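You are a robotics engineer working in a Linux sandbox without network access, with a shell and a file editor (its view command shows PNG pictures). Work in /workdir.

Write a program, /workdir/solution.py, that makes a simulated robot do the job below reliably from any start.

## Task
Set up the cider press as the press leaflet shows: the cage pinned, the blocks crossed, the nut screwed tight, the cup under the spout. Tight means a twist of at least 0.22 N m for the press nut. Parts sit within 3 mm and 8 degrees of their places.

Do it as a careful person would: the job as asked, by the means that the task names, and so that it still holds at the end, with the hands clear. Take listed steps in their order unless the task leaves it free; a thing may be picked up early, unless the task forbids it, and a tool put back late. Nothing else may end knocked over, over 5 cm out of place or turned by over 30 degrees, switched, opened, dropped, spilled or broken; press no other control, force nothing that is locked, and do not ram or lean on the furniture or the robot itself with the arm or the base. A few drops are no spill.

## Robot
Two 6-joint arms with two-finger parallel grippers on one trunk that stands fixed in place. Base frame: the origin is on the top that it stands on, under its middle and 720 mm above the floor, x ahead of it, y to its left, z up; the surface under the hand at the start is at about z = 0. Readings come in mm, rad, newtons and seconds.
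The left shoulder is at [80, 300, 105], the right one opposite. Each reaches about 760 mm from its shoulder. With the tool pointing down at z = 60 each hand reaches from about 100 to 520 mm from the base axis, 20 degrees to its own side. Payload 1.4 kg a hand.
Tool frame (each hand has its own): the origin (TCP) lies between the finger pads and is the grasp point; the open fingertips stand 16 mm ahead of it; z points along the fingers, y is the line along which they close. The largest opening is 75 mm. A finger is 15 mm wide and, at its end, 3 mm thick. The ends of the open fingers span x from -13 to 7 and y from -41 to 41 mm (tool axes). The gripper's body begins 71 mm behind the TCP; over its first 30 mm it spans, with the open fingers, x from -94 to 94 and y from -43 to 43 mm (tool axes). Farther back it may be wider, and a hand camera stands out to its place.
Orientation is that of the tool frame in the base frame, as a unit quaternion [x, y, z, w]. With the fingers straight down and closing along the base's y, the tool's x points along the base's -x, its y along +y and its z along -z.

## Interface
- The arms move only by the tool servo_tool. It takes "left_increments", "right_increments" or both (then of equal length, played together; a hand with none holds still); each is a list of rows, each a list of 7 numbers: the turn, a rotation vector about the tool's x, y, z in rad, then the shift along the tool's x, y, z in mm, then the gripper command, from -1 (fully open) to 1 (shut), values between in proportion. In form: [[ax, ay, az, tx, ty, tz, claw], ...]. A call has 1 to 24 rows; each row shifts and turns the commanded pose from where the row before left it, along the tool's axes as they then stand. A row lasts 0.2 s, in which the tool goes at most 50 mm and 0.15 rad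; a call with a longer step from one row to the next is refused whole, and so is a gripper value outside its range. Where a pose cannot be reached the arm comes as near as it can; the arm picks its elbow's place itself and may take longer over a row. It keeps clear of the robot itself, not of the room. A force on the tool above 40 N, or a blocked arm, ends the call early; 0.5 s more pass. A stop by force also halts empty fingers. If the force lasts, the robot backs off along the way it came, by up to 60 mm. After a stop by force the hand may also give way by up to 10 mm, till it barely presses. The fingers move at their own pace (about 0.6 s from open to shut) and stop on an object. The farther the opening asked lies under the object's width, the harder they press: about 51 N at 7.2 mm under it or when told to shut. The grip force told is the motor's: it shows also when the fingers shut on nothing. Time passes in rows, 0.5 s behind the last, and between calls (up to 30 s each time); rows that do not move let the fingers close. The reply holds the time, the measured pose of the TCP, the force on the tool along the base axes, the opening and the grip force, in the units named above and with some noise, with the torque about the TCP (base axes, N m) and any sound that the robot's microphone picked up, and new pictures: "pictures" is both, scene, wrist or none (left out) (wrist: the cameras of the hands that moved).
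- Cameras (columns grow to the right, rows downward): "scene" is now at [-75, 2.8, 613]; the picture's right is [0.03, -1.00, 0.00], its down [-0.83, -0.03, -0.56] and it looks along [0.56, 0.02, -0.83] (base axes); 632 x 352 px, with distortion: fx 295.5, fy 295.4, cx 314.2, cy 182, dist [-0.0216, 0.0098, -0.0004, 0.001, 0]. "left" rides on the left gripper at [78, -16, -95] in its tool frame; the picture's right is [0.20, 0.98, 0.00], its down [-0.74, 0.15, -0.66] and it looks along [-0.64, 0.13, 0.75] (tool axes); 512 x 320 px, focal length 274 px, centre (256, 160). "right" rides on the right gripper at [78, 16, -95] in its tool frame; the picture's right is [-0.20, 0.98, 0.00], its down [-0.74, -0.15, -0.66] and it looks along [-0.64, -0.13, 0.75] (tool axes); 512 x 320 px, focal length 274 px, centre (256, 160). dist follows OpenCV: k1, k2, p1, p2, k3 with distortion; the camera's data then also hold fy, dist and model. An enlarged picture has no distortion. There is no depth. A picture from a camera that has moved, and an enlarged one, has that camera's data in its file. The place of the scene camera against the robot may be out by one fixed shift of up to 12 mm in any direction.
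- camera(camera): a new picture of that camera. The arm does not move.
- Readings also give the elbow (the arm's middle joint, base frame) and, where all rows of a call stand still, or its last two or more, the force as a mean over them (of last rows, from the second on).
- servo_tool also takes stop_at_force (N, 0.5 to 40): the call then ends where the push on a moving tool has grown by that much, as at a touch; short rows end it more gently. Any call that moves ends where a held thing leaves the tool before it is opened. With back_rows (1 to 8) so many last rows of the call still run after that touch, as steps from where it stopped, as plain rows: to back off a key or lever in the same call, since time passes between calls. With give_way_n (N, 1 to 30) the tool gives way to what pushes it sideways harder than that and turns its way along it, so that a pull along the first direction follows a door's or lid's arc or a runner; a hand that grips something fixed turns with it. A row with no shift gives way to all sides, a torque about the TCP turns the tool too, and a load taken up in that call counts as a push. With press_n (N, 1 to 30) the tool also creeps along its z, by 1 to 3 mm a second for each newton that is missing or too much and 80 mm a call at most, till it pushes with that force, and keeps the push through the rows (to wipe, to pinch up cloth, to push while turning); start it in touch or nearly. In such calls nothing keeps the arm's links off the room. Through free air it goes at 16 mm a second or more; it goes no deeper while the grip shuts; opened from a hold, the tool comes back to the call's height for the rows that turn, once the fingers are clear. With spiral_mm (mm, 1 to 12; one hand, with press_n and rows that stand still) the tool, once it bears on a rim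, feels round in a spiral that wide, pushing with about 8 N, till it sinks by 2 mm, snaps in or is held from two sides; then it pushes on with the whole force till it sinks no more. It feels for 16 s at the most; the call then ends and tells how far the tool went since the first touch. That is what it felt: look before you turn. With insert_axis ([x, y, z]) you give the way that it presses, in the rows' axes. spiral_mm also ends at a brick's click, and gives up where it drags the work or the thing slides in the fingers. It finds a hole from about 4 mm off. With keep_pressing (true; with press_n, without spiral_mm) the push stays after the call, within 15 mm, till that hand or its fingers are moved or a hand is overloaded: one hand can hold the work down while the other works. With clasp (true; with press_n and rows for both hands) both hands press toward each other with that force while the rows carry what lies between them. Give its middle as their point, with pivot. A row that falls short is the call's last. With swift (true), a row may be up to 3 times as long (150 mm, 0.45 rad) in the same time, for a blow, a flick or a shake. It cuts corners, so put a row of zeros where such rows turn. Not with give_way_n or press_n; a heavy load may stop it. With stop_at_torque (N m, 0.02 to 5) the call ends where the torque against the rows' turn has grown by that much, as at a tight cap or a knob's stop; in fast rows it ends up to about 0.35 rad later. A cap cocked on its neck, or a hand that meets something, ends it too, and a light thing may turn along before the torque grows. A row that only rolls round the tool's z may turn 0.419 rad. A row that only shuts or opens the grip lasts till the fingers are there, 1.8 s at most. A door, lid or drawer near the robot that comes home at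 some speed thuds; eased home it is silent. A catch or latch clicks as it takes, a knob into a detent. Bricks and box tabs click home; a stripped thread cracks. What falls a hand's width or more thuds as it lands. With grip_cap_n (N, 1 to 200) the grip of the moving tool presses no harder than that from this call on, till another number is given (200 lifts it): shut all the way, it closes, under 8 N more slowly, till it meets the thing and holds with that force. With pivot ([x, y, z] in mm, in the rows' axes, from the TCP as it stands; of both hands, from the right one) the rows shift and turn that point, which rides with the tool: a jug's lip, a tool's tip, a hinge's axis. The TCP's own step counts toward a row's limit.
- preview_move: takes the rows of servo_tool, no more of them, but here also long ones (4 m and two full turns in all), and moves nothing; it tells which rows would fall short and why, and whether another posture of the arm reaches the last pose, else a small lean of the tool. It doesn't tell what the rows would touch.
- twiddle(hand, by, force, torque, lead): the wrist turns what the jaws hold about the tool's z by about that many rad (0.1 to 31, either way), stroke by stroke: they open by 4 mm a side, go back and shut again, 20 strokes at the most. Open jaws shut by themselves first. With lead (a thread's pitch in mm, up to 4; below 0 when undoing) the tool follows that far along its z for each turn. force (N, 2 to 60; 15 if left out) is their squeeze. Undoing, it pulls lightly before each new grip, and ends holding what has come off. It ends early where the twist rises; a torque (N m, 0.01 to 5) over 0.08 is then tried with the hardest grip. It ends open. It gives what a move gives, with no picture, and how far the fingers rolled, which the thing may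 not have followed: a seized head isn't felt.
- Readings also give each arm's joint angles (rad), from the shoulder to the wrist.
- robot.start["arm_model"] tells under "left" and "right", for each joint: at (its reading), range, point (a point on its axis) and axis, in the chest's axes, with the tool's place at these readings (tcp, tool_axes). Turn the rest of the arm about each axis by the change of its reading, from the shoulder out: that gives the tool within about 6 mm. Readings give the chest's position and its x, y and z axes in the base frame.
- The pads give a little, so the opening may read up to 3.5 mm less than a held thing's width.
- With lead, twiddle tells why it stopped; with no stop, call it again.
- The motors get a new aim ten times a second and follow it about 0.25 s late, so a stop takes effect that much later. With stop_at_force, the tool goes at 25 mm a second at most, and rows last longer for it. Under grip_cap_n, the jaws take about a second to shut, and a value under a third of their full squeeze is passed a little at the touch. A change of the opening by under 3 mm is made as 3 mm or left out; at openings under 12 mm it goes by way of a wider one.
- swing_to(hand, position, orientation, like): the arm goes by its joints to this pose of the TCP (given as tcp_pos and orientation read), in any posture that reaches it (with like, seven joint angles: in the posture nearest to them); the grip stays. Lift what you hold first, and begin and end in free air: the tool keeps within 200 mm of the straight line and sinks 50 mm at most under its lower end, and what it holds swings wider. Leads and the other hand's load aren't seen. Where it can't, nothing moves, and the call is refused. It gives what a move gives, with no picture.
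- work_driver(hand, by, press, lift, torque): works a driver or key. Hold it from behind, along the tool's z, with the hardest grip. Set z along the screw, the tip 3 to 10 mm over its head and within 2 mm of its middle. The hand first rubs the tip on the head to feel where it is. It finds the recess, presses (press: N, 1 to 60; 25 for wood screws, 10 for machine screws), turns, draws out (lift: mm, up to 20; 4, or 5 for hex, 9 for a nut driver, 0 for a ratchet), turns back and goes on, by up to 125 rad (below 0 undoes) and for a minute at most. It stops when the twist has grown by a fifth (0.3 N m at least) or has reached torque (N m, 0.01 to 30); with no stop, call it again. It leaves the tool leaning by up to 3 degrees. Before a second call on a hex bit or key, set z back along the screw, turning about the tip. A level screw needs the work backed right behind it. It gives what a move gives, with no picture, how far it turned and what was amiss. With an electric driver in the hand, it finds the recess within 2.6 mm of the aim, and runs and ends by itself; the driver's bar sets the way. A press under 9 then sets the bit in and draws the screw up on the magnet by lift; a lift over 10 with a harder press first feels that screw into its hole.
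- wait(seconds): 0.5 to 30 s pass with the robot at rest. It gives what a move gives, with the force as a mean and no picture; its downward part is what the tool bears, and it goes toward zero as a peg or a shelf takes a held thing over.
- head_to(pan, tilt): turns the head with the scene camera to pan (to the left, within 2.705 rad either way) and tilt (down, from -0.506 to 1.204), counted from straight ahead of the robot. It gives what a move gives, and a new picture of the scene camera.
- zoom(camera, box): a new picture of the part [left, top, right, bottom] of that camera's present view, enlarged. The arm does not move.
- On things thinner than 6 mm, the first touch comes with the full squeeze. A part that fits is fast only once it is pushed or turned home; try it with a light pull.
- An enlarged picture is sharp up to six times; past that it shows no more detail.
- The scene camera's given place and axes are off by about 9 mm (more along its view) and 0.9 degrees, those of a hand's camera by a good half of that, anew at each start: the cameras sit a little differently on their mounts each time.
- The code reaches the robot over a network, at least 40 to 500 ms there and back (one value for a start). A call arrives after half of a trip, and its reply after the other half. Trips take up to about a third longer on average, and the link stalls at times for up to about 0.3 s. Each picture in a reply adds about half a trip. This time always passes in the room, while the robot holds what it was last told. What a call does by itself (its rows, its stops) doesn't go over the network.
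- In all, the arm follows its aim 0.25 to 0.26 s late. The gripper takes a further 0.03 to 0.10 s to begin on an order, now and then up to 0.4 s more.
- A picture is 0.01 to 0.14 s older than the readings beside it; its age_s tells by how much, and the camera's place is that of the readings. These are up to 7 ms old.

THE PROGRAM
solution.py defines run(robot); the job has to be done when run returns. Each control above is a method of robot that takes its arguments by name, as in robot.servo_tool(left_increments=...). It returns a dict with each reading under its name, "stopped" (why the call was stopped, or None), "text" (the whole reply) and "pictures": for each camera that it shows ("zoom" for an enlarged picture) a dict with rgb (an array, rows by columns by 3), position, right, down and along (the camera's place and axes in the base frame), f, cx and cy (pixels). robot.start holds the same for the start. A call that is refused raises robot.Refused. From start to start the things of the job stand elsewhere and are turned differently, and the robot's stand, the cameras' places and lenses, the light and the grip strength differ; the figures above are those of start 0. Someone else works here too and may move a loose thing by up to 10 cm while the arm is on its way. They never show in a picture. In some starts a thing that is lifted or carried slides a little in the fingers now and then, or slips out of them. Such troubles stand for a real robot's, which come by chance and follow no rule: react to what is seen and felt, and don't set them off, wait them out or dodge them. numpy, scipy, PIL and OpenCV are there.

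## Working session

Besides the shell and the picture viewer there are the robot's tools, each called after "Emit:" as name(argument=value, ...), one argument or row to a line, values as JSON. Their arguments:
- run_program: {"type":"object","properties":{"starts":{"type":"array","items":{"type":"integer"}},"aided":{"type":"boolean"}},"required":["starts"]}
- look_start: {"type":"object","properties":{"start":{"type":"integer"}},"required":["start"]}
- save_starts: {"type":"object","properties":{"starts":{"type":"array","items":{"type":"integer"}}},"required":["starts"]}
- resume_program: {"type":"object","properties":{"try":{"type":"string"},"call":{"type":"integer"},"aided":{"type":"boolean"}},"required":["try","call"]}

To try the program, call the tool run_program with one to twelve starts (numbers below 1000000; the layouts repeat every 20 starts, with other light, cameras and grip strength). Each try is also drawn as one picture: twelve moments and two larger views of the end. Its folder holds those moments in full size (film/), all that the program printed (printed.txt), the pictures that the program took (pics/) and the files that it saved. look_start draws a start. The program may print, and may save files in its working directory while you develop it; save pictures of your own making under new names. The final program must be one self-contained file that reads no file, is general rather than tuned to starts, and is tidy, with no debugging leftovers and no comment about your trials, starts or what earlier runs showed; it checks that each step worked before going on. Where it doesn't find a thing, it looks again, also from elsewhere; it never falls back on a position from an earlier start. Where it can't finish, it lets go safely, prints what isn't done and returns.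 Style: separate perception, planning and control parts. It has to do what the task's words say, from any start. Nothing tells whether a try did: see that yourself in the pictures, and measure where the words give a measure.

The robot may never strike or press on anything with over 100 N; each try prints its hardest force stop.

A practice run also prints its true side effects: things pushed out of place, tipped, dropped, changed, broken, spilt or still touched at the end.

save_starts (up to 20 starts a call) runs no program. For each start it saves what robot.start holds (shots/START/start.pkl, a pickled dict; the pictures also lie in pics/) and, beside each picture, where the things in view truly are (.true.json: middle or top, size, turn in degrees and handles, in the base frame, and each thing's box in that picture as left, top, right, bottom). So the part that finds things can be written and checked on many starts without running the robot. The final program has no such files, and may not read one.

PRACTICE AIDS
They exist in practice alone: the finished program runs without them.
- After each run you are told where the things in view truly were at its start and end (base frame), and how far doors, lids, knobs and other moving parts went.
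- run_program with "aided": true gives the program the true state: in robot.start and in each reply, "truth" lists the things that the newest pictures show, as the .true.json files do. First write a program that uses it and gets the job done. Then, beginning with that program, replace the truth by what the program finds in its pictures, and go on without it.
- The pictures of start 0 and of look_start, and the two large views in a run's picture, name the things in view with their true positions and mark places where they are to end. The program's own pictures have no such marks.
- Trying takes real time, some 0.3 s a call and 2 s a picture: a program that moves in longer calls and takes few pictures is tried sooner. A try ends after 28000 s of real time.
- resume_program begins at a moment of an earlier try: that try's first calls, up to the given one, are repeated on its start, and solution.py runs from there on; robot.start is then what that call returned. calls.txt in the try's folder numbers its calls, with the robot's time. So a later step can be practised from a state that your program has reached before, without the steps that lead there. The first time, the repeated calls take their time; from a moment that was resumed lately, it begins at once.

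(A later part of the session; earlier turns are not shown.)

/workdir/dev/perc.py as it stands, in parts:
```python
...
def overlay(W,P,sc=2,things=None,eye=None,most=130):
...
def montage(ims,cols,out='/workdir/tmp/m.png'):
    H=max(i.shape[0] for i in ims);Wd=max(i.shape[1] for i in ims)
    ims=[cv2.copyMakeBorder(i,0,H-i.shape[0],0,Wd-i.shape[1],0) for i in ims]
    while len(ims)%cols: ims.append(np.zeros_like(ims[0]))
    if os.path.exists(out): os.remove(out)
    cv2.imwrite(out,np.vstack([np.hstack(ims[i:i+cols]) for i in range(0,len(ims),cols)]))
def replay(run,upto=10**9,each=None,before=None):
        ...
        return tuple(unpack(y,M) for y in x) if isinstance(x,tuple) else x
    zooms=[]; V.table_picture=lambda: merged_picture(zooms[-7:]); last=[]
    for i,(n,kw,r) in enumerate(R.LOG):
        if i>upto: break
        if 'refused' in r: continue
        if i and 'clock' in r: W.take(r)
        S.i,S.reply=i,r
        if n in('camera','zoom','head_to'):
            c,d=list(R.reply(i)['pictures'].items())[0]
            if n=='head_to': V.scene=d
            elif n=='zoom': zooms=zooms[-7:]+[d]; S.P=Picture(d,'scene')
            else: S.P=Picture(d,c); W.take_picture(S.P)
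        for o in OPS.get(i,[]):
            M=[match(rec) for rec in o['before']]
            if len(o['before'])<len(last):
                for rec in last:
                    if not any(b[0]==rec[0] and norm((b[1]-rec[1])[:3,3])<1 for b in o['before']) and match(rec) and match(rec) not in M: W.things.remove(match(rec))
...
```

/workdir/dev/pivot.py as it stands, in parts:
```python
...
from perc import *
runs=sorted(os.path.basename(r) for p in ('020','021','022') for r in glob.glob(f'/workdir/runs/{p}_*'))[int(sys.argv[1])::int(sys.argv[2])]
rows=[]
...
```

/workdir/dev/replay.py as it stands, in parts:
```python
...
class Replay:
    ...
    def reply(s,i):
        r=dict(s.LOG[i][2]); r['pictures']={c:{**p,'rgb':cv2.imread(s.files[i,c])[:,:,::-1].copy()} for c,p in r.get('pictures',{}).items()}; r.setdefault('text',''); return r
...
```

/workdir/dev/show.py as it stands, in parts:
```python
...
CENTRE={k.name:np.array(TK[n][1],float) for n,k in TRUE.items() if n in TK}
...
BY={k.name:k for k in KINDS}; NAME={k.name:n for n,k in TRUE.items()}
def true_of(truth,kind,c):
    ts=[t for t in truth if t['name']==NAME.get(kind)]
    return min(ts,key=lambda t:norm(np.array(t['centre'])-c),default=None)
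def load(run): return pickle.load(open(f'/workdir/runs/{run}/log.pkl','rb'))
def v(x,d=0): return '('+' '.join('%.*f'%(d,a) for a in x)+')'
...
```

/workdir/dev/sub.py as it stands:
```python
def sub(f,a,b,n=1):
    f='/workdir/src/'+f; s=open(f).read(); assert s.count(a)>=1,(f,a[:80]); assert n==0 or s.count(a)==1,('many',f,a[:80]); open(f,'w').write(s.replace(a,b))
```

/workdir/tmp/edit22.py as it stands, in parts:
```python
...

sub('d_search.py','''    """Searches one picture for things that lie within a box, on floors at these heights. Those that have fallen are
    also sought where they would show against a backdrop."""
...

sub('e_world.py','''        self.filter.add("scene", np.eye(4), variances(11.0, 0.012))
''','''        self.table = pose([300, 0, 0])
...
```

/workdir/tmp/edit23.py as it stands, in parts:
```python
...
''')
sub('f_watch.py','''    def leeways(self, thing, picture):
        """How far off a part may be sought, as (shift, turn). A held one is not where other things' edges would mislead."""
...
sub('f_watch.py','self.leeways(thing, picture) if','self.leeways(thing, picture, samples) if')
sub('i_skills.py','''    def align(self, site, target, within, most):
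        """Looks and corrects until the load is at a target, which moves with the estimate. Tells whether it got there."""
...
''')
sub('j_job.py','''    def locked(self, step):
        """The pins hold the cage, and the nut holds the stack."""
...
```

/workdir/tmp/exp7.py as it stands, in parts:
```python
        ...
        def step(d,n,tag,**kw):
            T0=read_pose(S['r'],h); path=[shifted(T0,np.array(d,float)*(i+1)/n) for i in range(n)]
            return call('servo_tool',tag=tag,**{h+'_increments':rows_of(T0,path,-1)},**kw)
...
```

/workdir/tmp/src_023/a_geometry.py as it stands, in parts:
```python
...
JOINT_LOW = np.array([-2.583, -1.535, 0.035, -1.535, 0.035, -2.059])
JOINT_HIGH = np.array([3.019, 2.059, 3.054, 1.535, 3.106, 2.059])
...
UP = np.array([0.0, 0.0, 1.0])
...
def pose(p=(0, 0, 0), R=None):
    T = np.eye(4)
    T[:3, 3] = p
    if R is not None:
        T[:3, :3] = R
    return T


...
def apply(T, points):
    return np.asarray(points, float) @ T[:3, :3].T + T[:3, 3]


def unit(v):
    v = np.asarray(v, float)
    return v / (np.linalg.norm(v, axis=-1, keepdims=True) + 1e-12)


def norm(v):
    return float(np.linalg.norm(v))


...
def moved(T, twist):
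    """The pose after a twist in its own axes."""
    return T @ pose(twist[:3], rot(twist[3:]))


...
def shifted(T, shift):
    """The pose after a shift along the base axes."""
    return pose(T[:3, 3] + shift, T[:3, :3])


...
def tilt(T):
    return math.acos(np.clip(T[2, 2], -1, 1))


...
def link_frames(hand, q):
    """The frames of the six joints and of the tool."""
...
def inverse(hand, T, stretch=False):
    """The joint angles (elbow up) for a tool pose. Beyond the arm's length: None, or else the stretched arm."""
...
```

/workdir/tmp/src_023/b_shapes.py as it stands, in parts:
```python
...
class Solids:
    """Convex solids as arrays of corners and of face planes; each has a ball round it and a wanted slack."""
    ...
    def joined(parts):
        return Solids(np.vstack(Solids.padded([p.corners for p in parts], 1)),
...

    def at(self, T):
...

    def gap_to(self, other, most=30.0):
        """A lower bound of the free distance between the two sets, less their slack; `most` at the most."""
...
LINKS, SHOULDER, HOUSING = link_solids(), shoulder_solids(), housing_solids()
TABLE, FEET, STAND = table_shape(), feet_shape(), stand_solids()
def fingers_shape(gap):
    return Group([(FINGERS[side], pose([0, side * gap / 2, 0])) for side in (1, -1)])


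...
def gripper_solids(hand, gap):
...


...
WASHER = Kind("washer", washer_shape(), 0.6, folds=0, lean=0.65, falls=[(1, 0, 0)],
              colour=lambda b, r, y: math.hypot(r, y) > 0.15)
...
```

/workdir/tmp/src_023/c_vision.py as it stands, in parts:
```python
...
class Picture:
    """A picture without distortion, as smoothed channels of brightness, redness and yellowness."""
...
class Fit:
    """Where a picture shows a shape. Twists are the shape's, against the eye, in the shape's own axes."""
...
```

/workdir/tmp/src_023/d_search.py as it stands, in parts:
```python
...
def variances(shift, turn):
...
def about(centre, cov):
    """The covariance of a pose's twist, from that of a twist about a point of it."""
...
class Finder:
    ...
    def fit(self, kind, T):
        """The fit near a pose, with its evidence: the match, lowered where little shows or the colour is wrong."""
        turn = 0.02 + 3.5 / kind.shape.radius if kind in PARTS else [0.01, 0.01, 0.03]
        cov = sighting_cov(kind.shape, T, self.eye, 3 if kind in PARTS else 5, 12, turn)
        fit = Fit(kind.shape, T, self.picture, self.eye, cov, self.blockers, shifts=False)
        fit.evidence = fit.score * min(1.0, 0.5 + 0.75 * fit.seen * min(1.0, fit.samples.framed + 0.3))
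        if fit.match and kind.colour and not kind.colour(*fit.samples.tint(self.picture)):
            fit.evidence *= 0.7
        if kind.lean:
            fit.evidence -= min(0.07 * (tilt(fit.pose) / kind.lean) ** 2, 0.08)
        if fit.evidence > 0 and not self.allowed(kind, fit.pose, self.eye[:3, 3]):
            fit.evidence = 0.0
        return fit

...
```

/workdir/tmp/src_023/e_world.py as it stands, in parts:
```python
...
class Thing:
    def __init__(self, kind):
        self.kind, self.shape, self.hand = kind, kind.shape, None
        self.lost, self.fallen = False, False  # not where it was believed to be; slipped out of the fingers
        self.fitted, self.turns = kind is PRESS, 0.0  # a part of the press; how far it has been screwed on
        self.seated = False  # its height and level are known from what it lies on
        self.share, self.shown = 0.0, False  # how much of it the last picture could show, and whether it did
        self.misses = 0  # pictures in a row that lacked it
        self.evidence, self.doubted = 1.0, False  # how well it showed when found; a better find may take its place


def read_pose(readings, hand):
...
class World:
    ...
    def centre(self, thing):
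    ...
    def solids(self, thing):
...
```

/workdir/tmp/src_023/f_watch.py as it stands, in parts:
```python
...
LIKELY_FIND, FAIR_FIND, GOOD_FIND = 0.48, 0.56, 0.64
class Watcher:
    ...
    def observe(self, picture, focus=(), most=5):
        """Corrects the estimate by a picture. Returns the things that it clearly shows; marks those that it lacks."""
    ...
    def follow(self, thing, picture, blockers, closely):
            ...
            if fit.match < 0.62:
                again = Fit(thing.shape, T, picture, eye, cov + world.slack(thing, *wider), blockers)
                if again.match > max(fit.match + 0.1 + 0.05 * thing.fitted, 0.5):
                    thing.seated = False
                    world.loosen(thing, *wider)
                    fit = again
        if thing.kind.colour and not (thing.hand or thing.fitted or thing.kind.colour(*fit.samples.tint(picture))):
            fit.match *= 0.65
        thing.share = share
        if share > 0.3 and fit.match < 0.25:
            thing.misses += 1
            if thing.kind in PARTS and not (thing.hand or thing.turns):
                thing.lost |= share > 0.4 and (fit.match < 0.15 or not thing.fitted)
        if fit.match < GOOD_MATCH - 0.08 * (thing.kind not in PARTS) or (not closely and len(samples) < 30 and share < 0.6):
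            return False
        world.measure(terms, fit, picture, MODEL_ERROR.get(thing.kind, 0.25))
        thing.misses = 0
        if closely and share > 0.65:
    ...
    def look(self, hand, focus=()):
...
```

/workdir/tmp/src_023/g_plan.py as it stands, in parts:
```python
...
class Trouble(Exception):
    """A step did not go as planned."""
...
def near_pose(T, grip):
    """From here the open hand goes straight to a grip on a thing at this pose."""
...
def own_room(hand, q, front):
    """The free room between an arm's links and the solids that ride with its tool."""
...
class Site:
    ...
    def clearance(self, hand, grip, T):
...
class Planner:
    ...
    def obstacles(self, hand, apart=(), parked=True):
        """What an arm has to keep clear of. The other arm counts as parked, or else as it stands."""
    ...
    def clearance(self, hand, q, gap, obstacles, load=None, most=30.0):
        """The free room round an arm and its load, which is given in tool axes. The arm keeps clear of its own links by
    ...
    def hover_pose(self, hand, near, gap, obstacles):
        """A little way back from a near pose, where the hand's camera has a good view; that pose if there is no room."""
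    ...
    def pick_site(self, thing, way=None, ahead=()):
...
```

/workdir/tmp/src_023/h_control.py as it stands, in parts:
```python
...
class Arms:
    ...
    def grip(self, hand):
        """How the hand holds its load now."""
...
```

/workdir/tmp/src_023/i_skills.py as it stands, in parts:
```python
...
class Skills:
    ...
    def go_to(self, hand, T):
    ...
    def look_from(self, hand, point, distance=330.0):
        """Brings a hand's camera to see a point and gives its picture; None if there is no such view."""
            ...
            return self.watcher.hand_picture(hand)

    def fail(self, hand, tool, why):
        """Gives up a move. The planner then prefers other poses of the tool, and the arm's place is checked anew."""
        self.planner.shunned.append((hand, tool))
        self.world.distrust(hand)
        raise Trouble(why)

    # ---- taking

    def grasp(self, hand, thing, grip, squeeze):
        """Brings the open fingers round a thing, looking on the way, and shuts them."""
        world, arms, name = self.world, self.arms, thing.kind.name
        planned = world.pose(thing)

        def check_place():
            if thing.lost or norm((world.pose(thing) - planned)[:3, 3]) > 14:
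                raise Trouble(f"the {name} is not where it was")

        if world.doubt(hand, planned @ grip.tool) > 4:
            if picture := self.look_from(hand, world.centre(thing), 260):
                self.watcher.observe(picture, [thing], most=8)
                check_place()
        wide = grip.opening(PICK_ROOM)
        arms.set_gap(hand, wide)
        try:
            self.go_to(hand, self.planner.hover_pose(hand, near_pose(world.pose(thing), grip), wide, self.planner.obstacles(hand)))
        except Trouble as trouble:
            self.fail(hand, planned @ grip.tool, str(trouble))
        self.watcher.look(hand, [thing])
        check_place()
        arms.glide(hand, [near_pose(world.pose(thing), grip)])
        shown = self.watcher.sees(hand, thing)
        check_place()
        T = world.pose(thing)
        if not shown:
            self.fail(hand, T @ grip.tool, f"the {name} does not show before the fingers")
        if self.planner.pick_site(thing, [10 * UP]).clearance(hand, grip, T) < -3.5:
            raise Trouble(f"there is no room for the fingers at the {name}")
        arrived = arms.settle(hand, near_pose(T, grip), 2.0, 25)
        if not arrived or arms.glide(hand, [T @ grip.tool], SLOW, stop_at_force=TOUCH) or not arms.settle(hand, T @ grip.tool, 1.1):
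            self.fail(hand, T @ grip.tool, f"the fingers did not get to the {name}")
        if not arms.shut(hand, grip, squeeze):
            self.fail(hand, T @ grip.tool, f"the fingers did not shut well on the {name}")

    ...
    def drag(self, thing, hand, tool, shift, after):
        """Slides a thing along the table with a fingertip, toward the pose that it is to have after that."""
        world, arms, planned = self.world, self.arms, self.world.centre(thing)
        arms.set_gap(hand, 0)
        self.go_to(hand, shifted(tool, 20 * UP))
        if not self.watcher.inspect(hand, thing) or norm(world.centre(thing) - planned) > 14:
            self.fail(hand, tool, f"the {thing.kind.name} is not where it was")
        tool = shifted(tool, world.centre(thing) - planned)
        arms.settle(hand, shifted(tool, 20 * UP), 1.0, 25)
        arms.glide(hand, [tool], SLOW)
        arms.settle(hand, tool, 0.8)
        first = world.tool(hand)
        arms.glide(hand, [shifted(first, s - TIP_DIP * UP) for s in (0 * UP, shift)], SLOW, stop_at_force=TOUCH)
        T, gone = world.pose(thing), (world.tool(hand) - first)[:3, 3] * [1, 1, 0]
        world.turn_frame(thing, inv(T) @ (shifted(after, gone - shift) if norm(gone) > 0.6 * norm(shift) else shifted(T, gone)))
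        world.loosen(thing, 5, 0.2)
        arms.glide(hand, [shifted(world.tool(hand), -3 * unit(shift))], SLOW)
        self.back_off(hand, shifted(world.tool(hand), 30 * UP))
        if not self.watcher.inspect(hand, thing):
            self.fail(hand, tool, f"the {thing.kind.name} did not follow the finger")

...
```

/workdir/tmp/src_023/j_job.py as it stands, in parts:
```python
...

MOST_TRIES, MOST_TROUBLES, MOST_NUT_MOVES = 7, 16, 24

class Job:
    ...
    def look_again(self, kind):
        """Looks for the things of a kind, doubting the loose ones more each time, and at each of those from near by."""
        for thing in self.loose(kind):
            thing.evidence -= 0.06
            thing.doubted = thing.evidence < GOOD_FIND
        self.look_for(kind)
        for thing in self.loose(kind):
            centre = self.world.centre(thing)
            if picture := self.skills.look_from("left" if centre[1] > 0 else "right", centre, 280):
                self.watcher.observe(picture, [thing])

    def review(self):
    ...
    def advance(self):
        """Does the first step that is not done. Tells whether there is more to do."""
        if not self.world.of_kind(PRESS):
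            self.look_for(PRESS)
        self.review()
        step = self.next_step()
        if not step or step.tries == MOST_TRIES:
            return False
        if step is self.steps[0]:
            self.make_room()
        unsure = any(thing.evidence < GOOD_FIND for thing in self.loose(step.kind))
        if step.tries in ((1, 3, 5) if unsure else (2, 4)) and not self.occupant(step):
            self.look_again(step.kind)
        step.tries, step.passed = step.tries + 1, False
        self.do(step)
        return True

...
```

```bash
cd /workdir/dev; export OMP_NUM_THREADS=1 OPENBLAS_NUM_THREADS=1; cat > tmpq.py <<'EOF'
from perc import *
R=Replay('023_start108'); prev=None
for e in R.EV:
    if e['tag']=='op' and e['call']>570 and e['call']<760:
        w=[(v(apply(r[1],CENTRE['washer'])),'t%.0f'%np.degrees(tilt(r[1])),'lost' if r[3] else '') for r in e['after'] if r[0]=='washer']
        if w!=prev: print(e['call'],e['op'],w,e['result'] if e['op']=='observe' else '')
        prev=w
ims=[]
for i in (611,641,659,731):
    r=R.reply(i); cam,d=list(r['pictures'].items())[0]; P=Picture(d,cam); e=[e for e in R.EV if e.get('op')=='observe' and e['call']==i][-1]
    ims.append(overlay(None,P,1.5,[(WASHER.shape,x[1]) for x in e['after'] if x[0]=='washer'],e['eye'],60))
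montage(ims,2)
EOF
python3 tmpq.py | cut -c1-150
```

```text
571 observe [('(180 275 11)', 't34', '')] [{'thing': 3}, {'thing': 13}, {'thing': 0}, {'thing': 4}]
584 survey [('(181 274 12)', 't34', '')] 
591 observe [('(180 274 12)', 't34', '')] [{'thing': 16}, {'thing': 11}]
611 observe [('(180 274 12)', 't35', '')] [{'thing': 12}, {'thing': 16}, {'thing': 11}]
621 survey [('(181 274 12)', 't34', '')] 
629 survey [('(181 274 13)', 't34', '')] 
639 search [('(487 -408 12)', 't34', '')] 
643 observe [('(487 -407 12)', 't34', '')] [{'thing': 5}, {'thing': 16}]
645 observe [('(475 -413 17)', 't36', '')] [{'thing': 5}, {'thing': 16}, {'thing': 17}]
654 survey [('(478 -413 22)', 't45', '')] 
659 observe [('(482 -424 15)', 't43', '')] [{'thing': 5}, {'thing': 16}, {'thing': 17}]
672 survey [('(483 -424 15)', 't43', '')] 
680 survey [('(178 271 19)', 't26', '')] 
682 observe [('(182 274 11)', 't26', '')] [{'thing': 11}, {'thing': 15}, {'thing': 17}]
684 observe [('(179 273 16)', 't35', '')] [{'thing': 15}, {'thing': 17}]
686 observe [('(179 273 15)', 't34', '')] [{'thing': 15}, {'thing': 17}]
696 survey [('(180 273 15)', 't33', '')] 
713 observe [('(180 273 14)', 't34', '')] [{'thing': 15}, {'thing': 17}]
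722 observe [('(180 273 14)', 't33', '')] [{'thing': 0}, {'thing': 15}, {'thing': 17}]
725 search [('(495 -424 7)', 't34', '')] 
727 observe [('(489 -426 4)', 't32', '')] [{'thing': 16}, {'thing': 5}, {'thing': 17}]
729 observe [('(489 -426 4)', 't31', '')] [{'thing': 5}, {'thing': 16}]
731 observe [('(489 -426 5)', 't33', '')] [{'thing': 5}, {'thing': 16}, {'thing': 17}]
744 survey [('(492 -423 7)', 't44', '')] 
752 survey [('(180 273 15)', 't16', '')] 
754 observe [('(180 273 14)', 't36', '')] [{'thing': 11}, {'thing': 15}, {'thing': 17}]
756 observe [('(180 273 14)', 't35', '')] [{'thing': 15}, {'thing': 17}]
```

View /workdir/tmp/m.png

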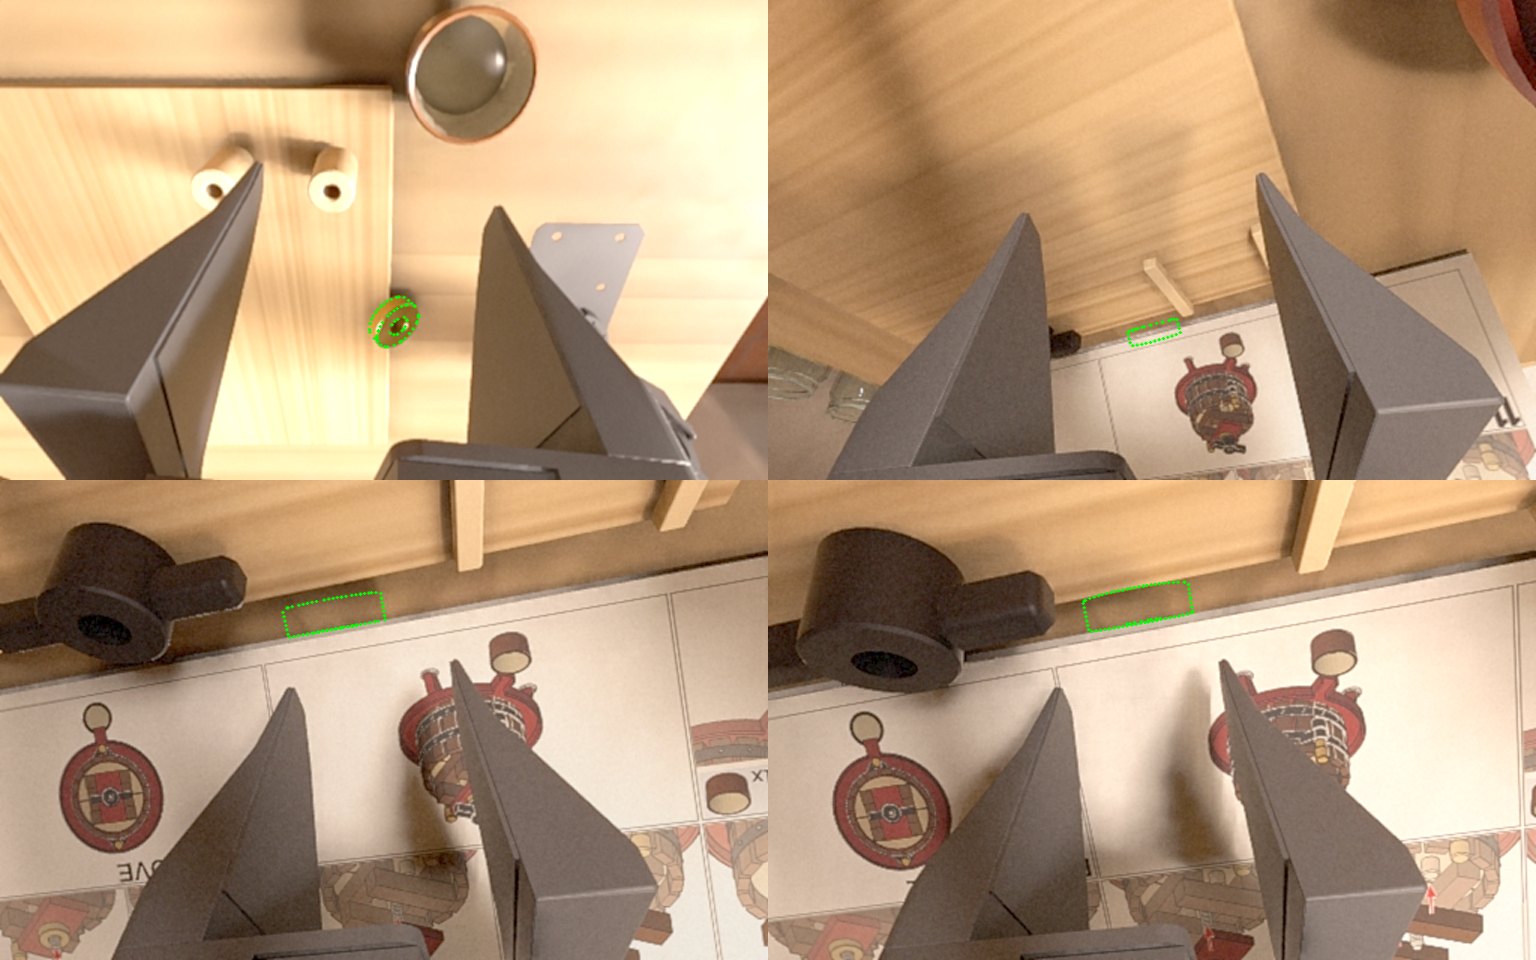

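```bash
cd /workdir/dev; export OMP_NUM_THREADS=1 OPENBLAS_NUM_THREADS=1; grep -n "^ *\(612\|685\|687\|688\)\b" ../runs/023_start108/calls.txt | cut -c1-300; cat > tmpq.py <<'EOF'
from show import *
np.set_printoptions(precision=2)
LOG,EV=load('023_start108'); print(JOINT_LOW,JOINT_HIGH)
for i in (612,685,687,688):
    n,kw,r=LOG[i]; p=next(c[2] for c in LOG[i-1::-1] if 'left_tcp_pos' in c[2]); T=read_pose(p,'left')
    print(i,'from',np.delete(p['left_joint angles'],2),'to',np.delete(r['left_joint angles'],2),r.get('text'))
    rows=kw['left_increments']
    for k,row in enumerate(rows):
        T=moved(T,np.array(row[3:6]+row[:3])); q=inverse('left',T)
        if k%2==0 or k==len(rows)-1:
            G=gripper_solids('left',round(r['left_finger_gap'])); fr=link_frames('left',q)
            print('   ',k,v(T[:3,3]),q,'own %.1f'%own_room('left',q,G),[round(G.at(fr[-1]).gap_to(l.at(F),60),1) for l,F in zip(LINKS[:3],fr)],'stand %.1f'%G.at(fr[-1]).gap_to(STAND,60))
EOF
python3 tmpq.py; grep -n "^WASHER\|^NUT\|^PLATE\|^BLOCK\|^PIN\b\|^CUP\|^LID" -A1 ../src/b_shapes.py | cut -c1-220
```

```text
612:612 889.7 s servo_tool
685:685 980.1 s servo_tool
687:687 981.5 s servo_tool
688:688 983.4 s servo_tool
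[-2.58 -1.53  0.04 -1.53  0.04 -2.06] [3.02 2.06 3.05 1.53 3.11 2.06]
612 from [ 0.51 -0.37  2.21  1.3   1.4   1.89] to [ 0.42 -0.58  2.46  1.22  1.8   1.49] None
    0 (192 147 116) [ 0.51 -0.39  2.21  1.3   1.4   1.89] own 18.0 [np.float64(53.2), np.float64(60.0), np.float64(38.1)] stand 60.0
    2 (189 153 140) [ 0.49 -0.57  2.23  1.29  1.4   1.86] own 18.0 [np.float64(37.1), np.float64(60.0), np.float64(37.6)] stand 60.0
    4 (189 193 99) [ 0.45 -0.58  2.34  1.25  1.59  1.68] own 18.0 [np.float64(38.9), np.float64(60.0), np.float64(42.0)] stand 60.0
    6 (184 231 69) [ 0.42 -0.58  2.44  1.22  1.76  1.52] own 18.0 [np.float64(27.2), np.float64(54.4), np.float64(34.6)] stand 56.2
    8 (181 246 60) [ 0.4  -0.59  2.47  1.21  1.82  1.46] own 18.0 [np.float64(19.5), np.float64(45.8), np.float64(32.0)] stand 45.0
    10 (178 258 53) [ 0.39 -0.59  2.5   1.2   1.87  1.41] own 14.7 [np.float64(13.7), np.float64(38.7), np.float64(30.2)] stand 36.5
    12 (175 270 47) [ 0.38 -0.59  2.53  1.19  1.92  1.36] own 8.8 [np.float64(7.8), np.float64(31.5), np.float64(28.4)] stand 33.0
    14 (174 275 44) [ 0.38 -0.59  2.54  1.18  1.93  1.34] own 6.5 [np.float64(5.5), np.float64(28.7), np.float64(27.7)] stand 29.4
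685 from [-0.04 -0.46  2.33  1.31  1.53  0.76] to [-0.4  -0.57  2.55  1.14  1.23  0.27] None
    0 (176 268 90) [-0.05 -0.46  2.33  1.31  1.53  0.75] own 12.0 [np.float64(11.0), np.float64(25.0), np.float64(42.4)] stand 38.2
    2 (175 269 85) [-0.09 -0.49  2.37  1.27  1.49  0.68] own 10.8 [np.float64(9.8), np.float64(20.4), np.float64(40.0)] stand 37.1
    4 (174 270 79) [-0.16 -0.52  2.41  1.23  1.43  0.6 ] own 9.1 [np.float64(8.1), np.float64(14.4), np.float64(36.8)] stand 35.8
    6 (174 271 73) [-0.22 -0.55  2.45  1.2   1.37  0.5 ] own 7.9 [np.float64(6.9), np.float64(19.3), np.float64(33.6)] stand 29.3
    8 (173 271 67) [-0.3  -0.56  2.49  1.17  1.31  0.41] own 7.4 [np.float64(6.4), np.float64(14.3), np.float64(30.2)] stand 20.9
    10 (172 272 61) [-0.37 -0.57  2.53  1.14  1.24  0.31] own -2.4 [np.float64(6.0), np.float64(-12.4), np.float64(26.7)] stand 19.2
    12 (172 273 55) [-0.45 -0.56  2.57  1.11  1.17  0.2 ] own -13.9 [np.float64(-2.5), np.float64(-23.9), np.float64(23.7)] stand 17.9
    14 (171 274 51) [-0.51 -0.55  2.59  1.1   1.12  0.12] own -19.3 [np.float64(-9.8), np.float64(-29.3), np.float64(21.2)] stand 16.4
    15 (171 274 50) [-0.51 -0.54  2.59  1.09  1.11  0.1 ] own -19.3 [np.float64(-10.7), np.float64(-29.3), np.float64(20.9)] stand 16.3
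687 from [-0.4  -0.57  2.55  1.14  1.23  0.27] to [-0.4  -0.58  2.52  1.17  1.23  0.26] None
    0 (169 274 61) [-0.4  -0.57  2.54  1.15  1.23  0.26] own -7.7 [np.float64(4.7), np.float64(-17.7), np.float64(27.0)] stand 16.3
    2 (169 274 78) [-0.4  -0.58  2.47  1.22  1.23  0.27] own 2.5 [np.float64(4.8), np.float64(-7.5), np.float64(30.8)] stand 25.4
    4 (169 274 95) [-0.4  -0.59  2.41  1.29  1.23  0.27] own 5.9 [np.float64(4.9), np.float64(-2.5), np.float64(33.8)] stand 30.5
    5 (169 274 98) [-0.4  -0.59  2.39  1.3   1.23  0.27] own 5.9 [np.float64(4.9), np.float64(-2.5), np.float64(34.2)] stand 30.6
688 from [-0.4  -0.58  2.52  1.17  1.23  0.26] to [-0.41 -0.59  2.37  1.33  1.23  0.25] None
    0 (168 273 66) [-0.4  -0.58  2.52  1.18  1.23  0.26] own -4.5 [np.float64(4.2), np.float64(-14.5), np.float64(28.7)] stand 15.8
    2 (168 273 84) [-0.4  -0.59  2.45  1.25  1.23  0.26] own 5.3 [np.float64(4.3), np.float64(-4.4), np.float64(32.0)] stand 29.9
    4 (169 273 101) [-0.4  -0.59  2.38  1.32  1.23  0.27] own 5.4 [np.float64(4.4), np.float64(-1.7), np.float64(34.7)] stand 33.7
    5 (169 273 104) [-0.4  -0.59  2.37  1.33  1.23  0.27] own 5.4 [np.float64(4.4), np.float64(-0.8), np.float64(35.1)] stand 36.4
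454:PIN = Kind("pin", pin_shape(), folds=0, count=2, falls=[(1, 0, -0.1)], colour=lambda b, r, y: math.hypot(r, y) > 0.15)
455:LID = Kind("lid", lid_shape(), count=2, lean=0.2, falls=[(0, -0.6, 0.8)], tips=[(0, -0.75, -0.66)])
456:BLOCK = Kind("block", block_shape(), folds=2, count=4, lean=0.26, falls=[(1, 0, 0), (0.6, 0, -0.8), (0, 0.7, -0.7)],
457-             colour=lambda b, r, y: abs(r) > 0.08)
458:PLATE = Kind("plate", plate_shape(), 3.8, folds=2, lean=0.3, colour=lambda b, r, y: r > 0.3)
459:WASHER = Kind("washer", washer_shape(), 0.6, folds=0, lean=0.65, falls=[(1, 0, 0)],
460-              colour=lambda b, r, y: math.hypot(r, y) > 0.15)
461:NUT = Kind("nut", nut_shape(), 1.7, folds=2, lean=0.5, tips=[(0, -0.5, -0.87), (0, 0.88, 0.47)], colour=lambda b, r, y: b < -0.25,
462-           falls=[(0, 1, 0), (0, 0, 1), (0, 0.7, -0.7), (0, 0.7, 0.7), (0.5, 0.5, -0.7), (0.5, -0.5, -0.7)])
463:CUP = Kind("cup", cup_shape(), folds=0, lean=0.45, falls=[(1, 0, -0.05), (0, 0, 1)], tips=[(0.55, 0, -0.84), (0.97, 0, 0.24)])
464-CAGE_BOARD = Kind("cage board", cage_board_shape())
465:BLOCK_BOARD = Kind("block board", block_board_shape())
466-HALVES, BOARDS = (HIGH_HALF, LOW_HALF), (CAGE_BOARD, BLOCK_BOARD)
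```

```bash
cd /workdir/dev; export OMP_NUM_THREADS=1 OPENBLAS_NUM_THREADS=1; cat > near.py <<'EOF'
"""near.py PART N: how well real and false things match in look_again's near views"""
import sys,glob; sys.path.insert(0,'/workdir/dev')
from perc import *
runs=sorted(os.path.basename(r) for p in ('014','015','020','021','022','023') for r in glob.glob(f'/workdir/runs/{p}_*'))[int(sys.argv[1])::int(sys.argv[2])]
for run in runs:
    try: R=Replay(run)
    except Exception as x: continue
    inside=0
    for e in R.EV:
        if e['tag']=='>look_again': inside=1
        if e['tag']=='<look_again': inside=0
        if not inside or e.get('op')!='observe' or len(e['args'])<2 or len(e['args'][1])!=1: continue
        k=e['args'][1][0]['thing']
        if k is None or len(e['before'])!=len(e['after']): continue
        i=e['call']; n,T=e['after'][k][:2]; kind=BY[n]; c=apply(T,CENTRE[n])
        tr=true_of(R.LOG[i][2].get('truth',[]),n,c); real=bool(tr) and norm(c-tr['centre'])<15
        try: cam,d=list(R.reply(i)['pictures'].items())[0]
        except Exception: continue
        P=Picture(d,cam); oth=Solids.joined([BY[r[0]].shape.solids.at(r[1]) for j,r in enumerate(e['after']) if j!=k and not r[3]]+[STAND])
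        bl=[(fingers_shape(75).solids.at(e['tools'][cam]),1.5),(oth,-0.3)]
        f=Fit(kind.shape,T,P,e['eye'],about(kind.shape.centre,variances(1.0,0.03)),bl); ray=unit(c-e['eye'][:3,3])
        print('real' if real else 'GHOST',run[:3],run[9:],i,n[:6],'match %.2f seen %.2f n%d face %.2f'%(f.match,f.seen,len(f.samples),abs(ray@T[:3,2])),flush=True)
EOF
(python3 near.py 0 2 > ../tmp/n0.txt & python3 near.py 1 2 > ../tmp/n1.txt; wait); cat ../tmp/n0.txt ../tmp/n1.txt | grep GHOST | head -30; cat ../tmp/n0.txt ../tmp/n1.txt | grep real | awk '{print $5,$7}' | sort | awk '{a[$1]=a[$1]" "$2} END{for(k in a) print k,a[k]}' | cut -c1-300
```

```text
GHOST 021 85 650 block match 0.32 seen 1.00 n106 face 0.16
GHOST 021 85 696 block match 0.10 seen 0.61 n28 face 0.36
GHOST 021 85 769 block match 0.54 seen 1.00 n86 face 0.08
GHOST 021 85 831 block match 0.87 seen 0.25 n14 face 0.24
GHOST 021 88 531 block match 0.35 seen 1.00 n74 face 0.12
GHOST 021 88 568 block match 0.88 seen 0.35 n40 face 0.46
GHOST 021 88 592 block match 0.90 seen 0.24 n28 face 0.60
GHOST 021 88 602 block match 0.90 seen 0.23 n27 face 0.62
GHOST 021 88 621 block match 0.89 seen 0.26 n30 face 0.63
GHOST 021 88 640 block match 0.90 seen 0.24 n28 face 0.64
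GHOST 021 88 650 block match 0.89 seen 0.25 n29 face 0.64
GHOST 021 88 669 block match 0.87 seen 0.28 n32 face 0.65
GHOST 021 88 688 block match 0.83 seen 0.28 n32 face 0.66
GHOST 023 100 242 lid match 0.20 seen 1.00 n139 face 0.16
GHOST 023 100 244 lid match 0.32 seen 0.84 n107 face 0.45
GHOST 023 107 181 pin match 0.43 seen 0.98 n61 face 0.01
GHOST 014 56 483 block match 0.07 seen 1.00 n75 face 0.71
GHOST 014 56 511 block match 0.37 seen 1.00 n85 face 0.49
GHOST 014 68 662 washer match 0.14 seen 1.00 n77 face 0.62
GHOST 014 68 706 washer match 0.09 seen 1.00 n78 face 0.77
GHOST 014 68 727 washer match 0.10 seen 1.00 n80 face 0.79
GHOST 020 99 606 nut match 0.07 seen 0.99 n95 face 0.63
GHOST 020 99 653 nut match 0.03 seen 0.66 n57 face 0.84
GHOST 020 99 705 nut match 0.09 seen 0.72 n71 face 0.80
GHOST 020 99 740 nut match 0.06 seen 0.65 n54 face 0.88
GHOST 020 99 791 nut match 0.06 seen 0.65 n60 face 0.49
GHOST 020 99 842 nut match 0.05 seen 0.90 n86 face 0.49
GHOST 021 83 810 cup match 0.24 seen 1.00 n124 face 0.38
GHOST 022 88 496 block match 0.26 seen 0.78 n69 face 0.49
GHOST 023 108 641 washer match 0.62 seen 1.00 n28 face 0.05
washer  0.51 0.59 0.60 0.71 0.73 0.78 0.79 0.81 0.82
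nut  0.07 0.09 0.09 0.09 0.09 0.10 0.10 0.11
block  0.65 0.67 0.67 0.67 0.67 0.69 0.72 0.74 0.74 0.74 0.74 0.75 0.75 0.75 0.77 0.77 0.77 0.77 0.77 0.77 0.77 0.78 0.78 0.78 0.78 0.79 0.80 0.81 0.82 0.82 0.82 0.83 0.83 0.84 0.84 0.85 0.86
lid  0.58 0.58 0.60
plate  0.74 0.75 0.78 0.80 0.84
high-e  0.57 0.63 0.68 0.70
pin  0.50 0.53 0.61 0.71 0.72 0.75
cup  0.53 0.56 0.60
```

```bash
cd /workdir/dev; export OMP_NUM_THREADS=1 OPENBLAS_NUM_THREADS=1; cat > /workdir/tmp/edit24.py <<'EOF'
import sys; sys.path.insert(0,'/workdir/dev')
from sub import sub
sub('d_search.py','''        """The fit near a pose, with its evidence: the match, lowered where little shows or the colour is wrong."""
''','''        """The fit near a pose, with its evidence: the match, lowered where little shows or the colour is wrong.
        Seen edge-on, a washer is little more than two lines."""
''')
sub('d_search.py','''        if kind.lean:
            fit.evidence -=''','''        if kind is WASHER and abs(unit((fit.pose - self.eye)[:3, 3]) @ fit.pose[:3, 2]) < 0.25:
            fit.evidence *= 0.7
        if kind.lean:
            fit.evidence -=''')
sub('e_world.py','''        self.share, self.shown = 0.0, False  # how much of it the last picture could show, and whether it did
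''','''        self.share, self.match = 0.0, 0.0  # how much of it the last picture could show, and how well that matched
        self.shown = False  # the last picture showed it clearly
''')
sub('f_watch.py','        thing.share = share\n','        thing.share, thing.match = share, fit.match\n')
sub('j_job.py','''        """Looks for the things of a kind, doubting the loose ones more each time, and at each of those from near by."""
''','''        """Looks for the things of a kind, and at each loose one from near by. Unless that shows it well, it is doubted
        more each time."""
''')
sub('j_job.py','''            if picture := self.skills.look_from("left" if centre[1] > 0 else "right", centre, 280):
                self.watcher.observe(picture, [thing])
''','''            picture = self.skills.look_from("left" if centre[1] > 0 else "right", centre, 280)
            if picture and thing in self.watcher.observe(picture, [thing]) and thing.match * thing.share > GOOD_FIND:
                thing.evidence, thing.doubted = max(thing.evidence, thing.match * thing.share), False
''')
sub('j_job.py','MOST_TRIES, MOST_TROUBLES, MOST_NUT_MOVES = 7, 16, 24','MOST_TRIES, MOST_TROUBLES, MOST_NUT_MOVES = 9, 22, 24')
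sub('j_job.py','if step.tries in ((1, 3, 5) if unsure else (2, 4)) and','if step.tries in ((1, 3, 5, 7) if unsure else (2, 4, 6)) and')
sub('i_skills.py','''    # ---- taking

    def grasp''','''    def approach(self, hand, T, tool):
        """Goes to a pose from which the hand is to go on to a tool pose."""
        try:
            self.go_to(hand, T)
        except Trouble as trouble:
            self.fail(hand, tool, str(trouble))

    # ---- taking

    def grasp''')
sub('i_skills.py','''                raise Trouble(f"the {name} is not where it was")

''','''                raise Trouble(f"the {name} is not where it was")

        def check_room():
            if self.planner.pick_site(thing, [10 * UP]).clearance(hand, grip, world.pose(thing)) < -3.5:
                raise Trouble(f"there is no room for the fingers at the {name}")

''')
sub('i_skills.py','''        try:
            self.go_to(hand, self.planner.hover_pose(hand, near_pose(world.pose(thing), grip), wide, self.planner.obstacles(hand)))
        except Trouble as trouble:
            self.fail(hand, planned @ grip.tool, str(trouble))
        self.watcher.look(hand, [thing])
        check_place()
''','''        hover = self.planner.hover_pose(hand, near_pose(world.pose(thing), grip), wide, self.planner.obstacles(hand))
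        self.approach(hand, hover, planned @ grip.tool)
        self.watcher.look(hand, [thing])
        check_place()
        check_room()
''')
sub('i_skills.py','''        if self.planner.pick_site(thing, [10 * UP]).clearance(hand, grip, T) < -3.5:
            raise Trouble(f"there is no room for the fingers at the {name}")
        arrived''','''        check_room()
        arrived''')
sub('i_skills.py','''        self.go_to(hand, shifted(tool, 20 * UP))
        if not self.watcher.inspect''','''        self.approach(hand, shifted(tool, 20 * UP), tool)
        if not self.watcher.inspect''')
EOF
python3 /workdir/tmp/edit24.py; cat ../src/a_geometry.py
```

```text
"""Sets up the cider press as its leaflet shows.

The file has these parts: geometry, shapes, perception, planning, control and the job itself.
Lengths are in mm and angles in rad. A pose is a 4 x 4 matrix; a twist is (shift, turn).
"""
import functools
import itertools
import math

import cv2
import numpy as np
from scipy.spatial import ConvexHull
from scipy.spatial.transform import Rotation

# ======================================================================================
# Geometry and arm kinematics
# ======================================================================================

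SIDE = {"left": 1, "right": -1}
JOINT_LOW = np.array([-2.583, -1.535, 0.035, -1.535, 0.035, -2.059])
JOINT_HIGH = np.array([3.019, 2.059, 3.054, 1.535, 3.106, 2.059])
UPPER_ARM, FOREARM, FOREARM_BEND, WRIST = 264.0, 252.24, 0.2402, 74.0
TCP_FROM_WRIST, CAMERA_AT = np.array([44.0, 0.0, 166.2]), np.array([77.8, -16.1, -95.0])
STIFFNESS = np.array([80, 80, 80, 15, 15, 15]) * 1000.0  # N mm a rad
UP = np.array([0.0, 0.0, 1.0])


def rot(vector):
    return cv2.Rodrigues(np.array(vector, float))[0]


def rotvec(R):
    return Rotation.from_matrix(R).as_rotvec()


def rx(a):
    c, s = math.cos(a), math.sin(a)
    return np.array([[1, 0, 0], [0, c, -s], [0, s, c]])


def ry(a):
    c, s = math.cos(a), math.sin(a)
    return np.array([[c, 0, s], [0, 1, 0], [-s, 0, c]])


def rz(a):
    c, s = math.cos(a), math.sin(a)
    return np.array([[c, -s, 0], [s, c, 0], [0, 0, 1]])


def pose(p=(0, 0, 0), R=None):
    T = np.eye(4)
    T[:3, 3] = p
    if R is not None:
        T[:3, :3] = R
    return T


def inv(T):
    return pose(-T[:3, :3].T @ T[:3, 3], T[:3, :3].T)


def apply(T, points):
    return np.asarray(points, float) @ T[:3, :3].T + T[:3, 3]


def unit(v):
    v = np.asarray(v, float)
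    return v / (np.linalg.norm(v, axis=-1, keepdims=True) + 1e-12)


def norm(v):
    return float(np.linalg.norm(v))


def skew(v):
    return np.array([[0, -v[2], v[1]], [v[2], 0, -v[0]], [-v[1], v[0], 0]])


def wrap(a):
    return (a + np.pi) % (2 * np.pi) - np.pi


def moved(T, twist):
    """The pose after a twist in its own axes."""
    return T @ pose(twist[:3], rot(twist[3:]))


def twist_between(A, B):
    D = inv(A) @ B
    return np.concatenate([D[:3, 3], rotvec(D[:3, :3])])


def shifted(T, shift):
    """The pose after a shift along the base axes."""
    return pose(T[:3, 3] + shift, T[:3, :3])


def adjoint(T):
    """Takes a twist in the axes of T to one about the origin of T's parent frame."""
    A = np.zeros((6, 6))
    A[:3, :3] = A[3:, 3:] = T[:3, :3]
    A[:3, 3:] = skew(T[:3, 3]) @ T[:3, :3]
    return A


def heading(T):
    return math.atan2(T[1, 0], T[0, 0])


def tilt(T):
    return math.acos(np.clip(T[2, 2], -1, 1))


def facing_down(direction):
    """The least turn that makes a direction point down."""
    axis = np.cross(unit(direction), -UP)
    return rot(math.acos(-unit(direction)[2]) * (unit(axis) if norm(axis) > 1e-6 else np.array([1.0, 0, 0])))


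def tool_pose(p, yaw=0.0, lean=0.0):
    """Fingers down, leaning by `lean` toward the heading `yaw`; the camera is on the near side."""
    return pose(p, rz(yaw) @ ry(np.pi - lean))


def link_frames(hand, q):
    """The frames of the six joints and of the tool."""
    s = SIDE[hand]
    frames = [pose([60, 300 * s, 105], rz(-s * q[0]))]
    for p, R in (([20, 0, 0], ry(q[1])), ([0, 0, UPPER_ARM], ry(q[2])), ([-60, 0, 245], ry(q[3])),
                 ([0, 0, WRIST], rx(-s * (q[4] - np.pi / 2))), ([0, 0, 0], rz(-s * q[5])), (TCP_FROM_WRIST, None)):
        frames.append(frames[-1] @ pose(p, R))
    return frames


def joint_twists(hand, frames):
    """6 x 6: the twist about the base origin that each joint gives per rad."""
    s = SIDE[hand]
    axes = np.array([F[:3, k] * sign for F, k, sign in zip(frames, (2, 1, 1, 1, 0, 2), (-s, 1, 1, 1, -s, -s))])
    return np.vstack([np.cross([F[:3, 3] for F in frames[:6]], axes).T, axes.T])


def forward(hand, q):
    return link_frames(hand, q)[-1]


def inverse(hand, T, stretch=False):
    """The joint angles (elbow up) for a tool pose. Beyond the arm's length: None, or else the stretched arm."""
    s = SIDE[hand]
    wrist = T[:3, 3] - T[:3, :3] @ TCP_FROM_WRIST - [60, 300 * s, 105]
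    swing = math.atan2(wrist[1], wrist[0])
    R = rz(-swing) @ T[:3, :3]
    pitch = math.atan2(R[0, 2], R[2, 2])
    pitch += 2 * np.pi * (pitch < -1)
    out = math.hypot(wrist[0], wrist[1]) - 20 - WRIST * math.sin(pitch)
    high = wrist[2] - WRIST * math.cos(pitch)
    cosine = (out ** 2 + high ** 2 - UPPER_ARM ** 2 - FOREARM ** 2) / (2 * UPPER_ARM * FOREARM)
    if abs(cosine) > 1 and not stretch:
        return None
    bend = math.acos(max(-1, min(1, cosine)))
    shoulder = math.atan2(out, high) - math.atan2(FOREARM * math.sin(bend), UPPER_ARM + FOREARM * math.cos(bend))
    elbow = bend + FOREARM_BEND
    return np.array([-s * swing, shoulder, elbow, pitch - shoulder - elbow,
                     np.pi / 2 + s * math.asin(max(-1, min(1, R[1, 2]))), -s * math.atan2(R[1, 0], R[1, 1])])


def braced(hand, T, weight, at):
    """The command that keeps the soft arm at a pose under a weight, which hangs at a point in tool axes."""
    q = inverse(hand, T) if weight else None
    if q is None:
        return T
    torques = weight * np.hstack([UP, np.cross(apply(T, at), UP)]) @ joint_twists(hand, link_frames(hand, q))
    return forward(hand, q + torques / STIFFNESS)


def wrist_reach(q):
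    """How far the wrist is ahead of the first joint's axis. Near that axis the arm cannot follow the tool."""
    return 20 + UPPER_ARM * math.sin(q[1]) + FOREARM * math.sin(q[1] + q[2] - FOREARM_BEND) + WRIST * math.sin(sum(q[1:4]))


def joint_room(q):
    """How far a posture is from the joints' ends and from the stretched arm."""
    if q is None:
        return -1.0
    return min((q - JOINT_LOW).min(), (JOINT_HIGH - q).min(), 0.84 - 0.87 * math.cos(q[2] - FOREARM_BEND))
```

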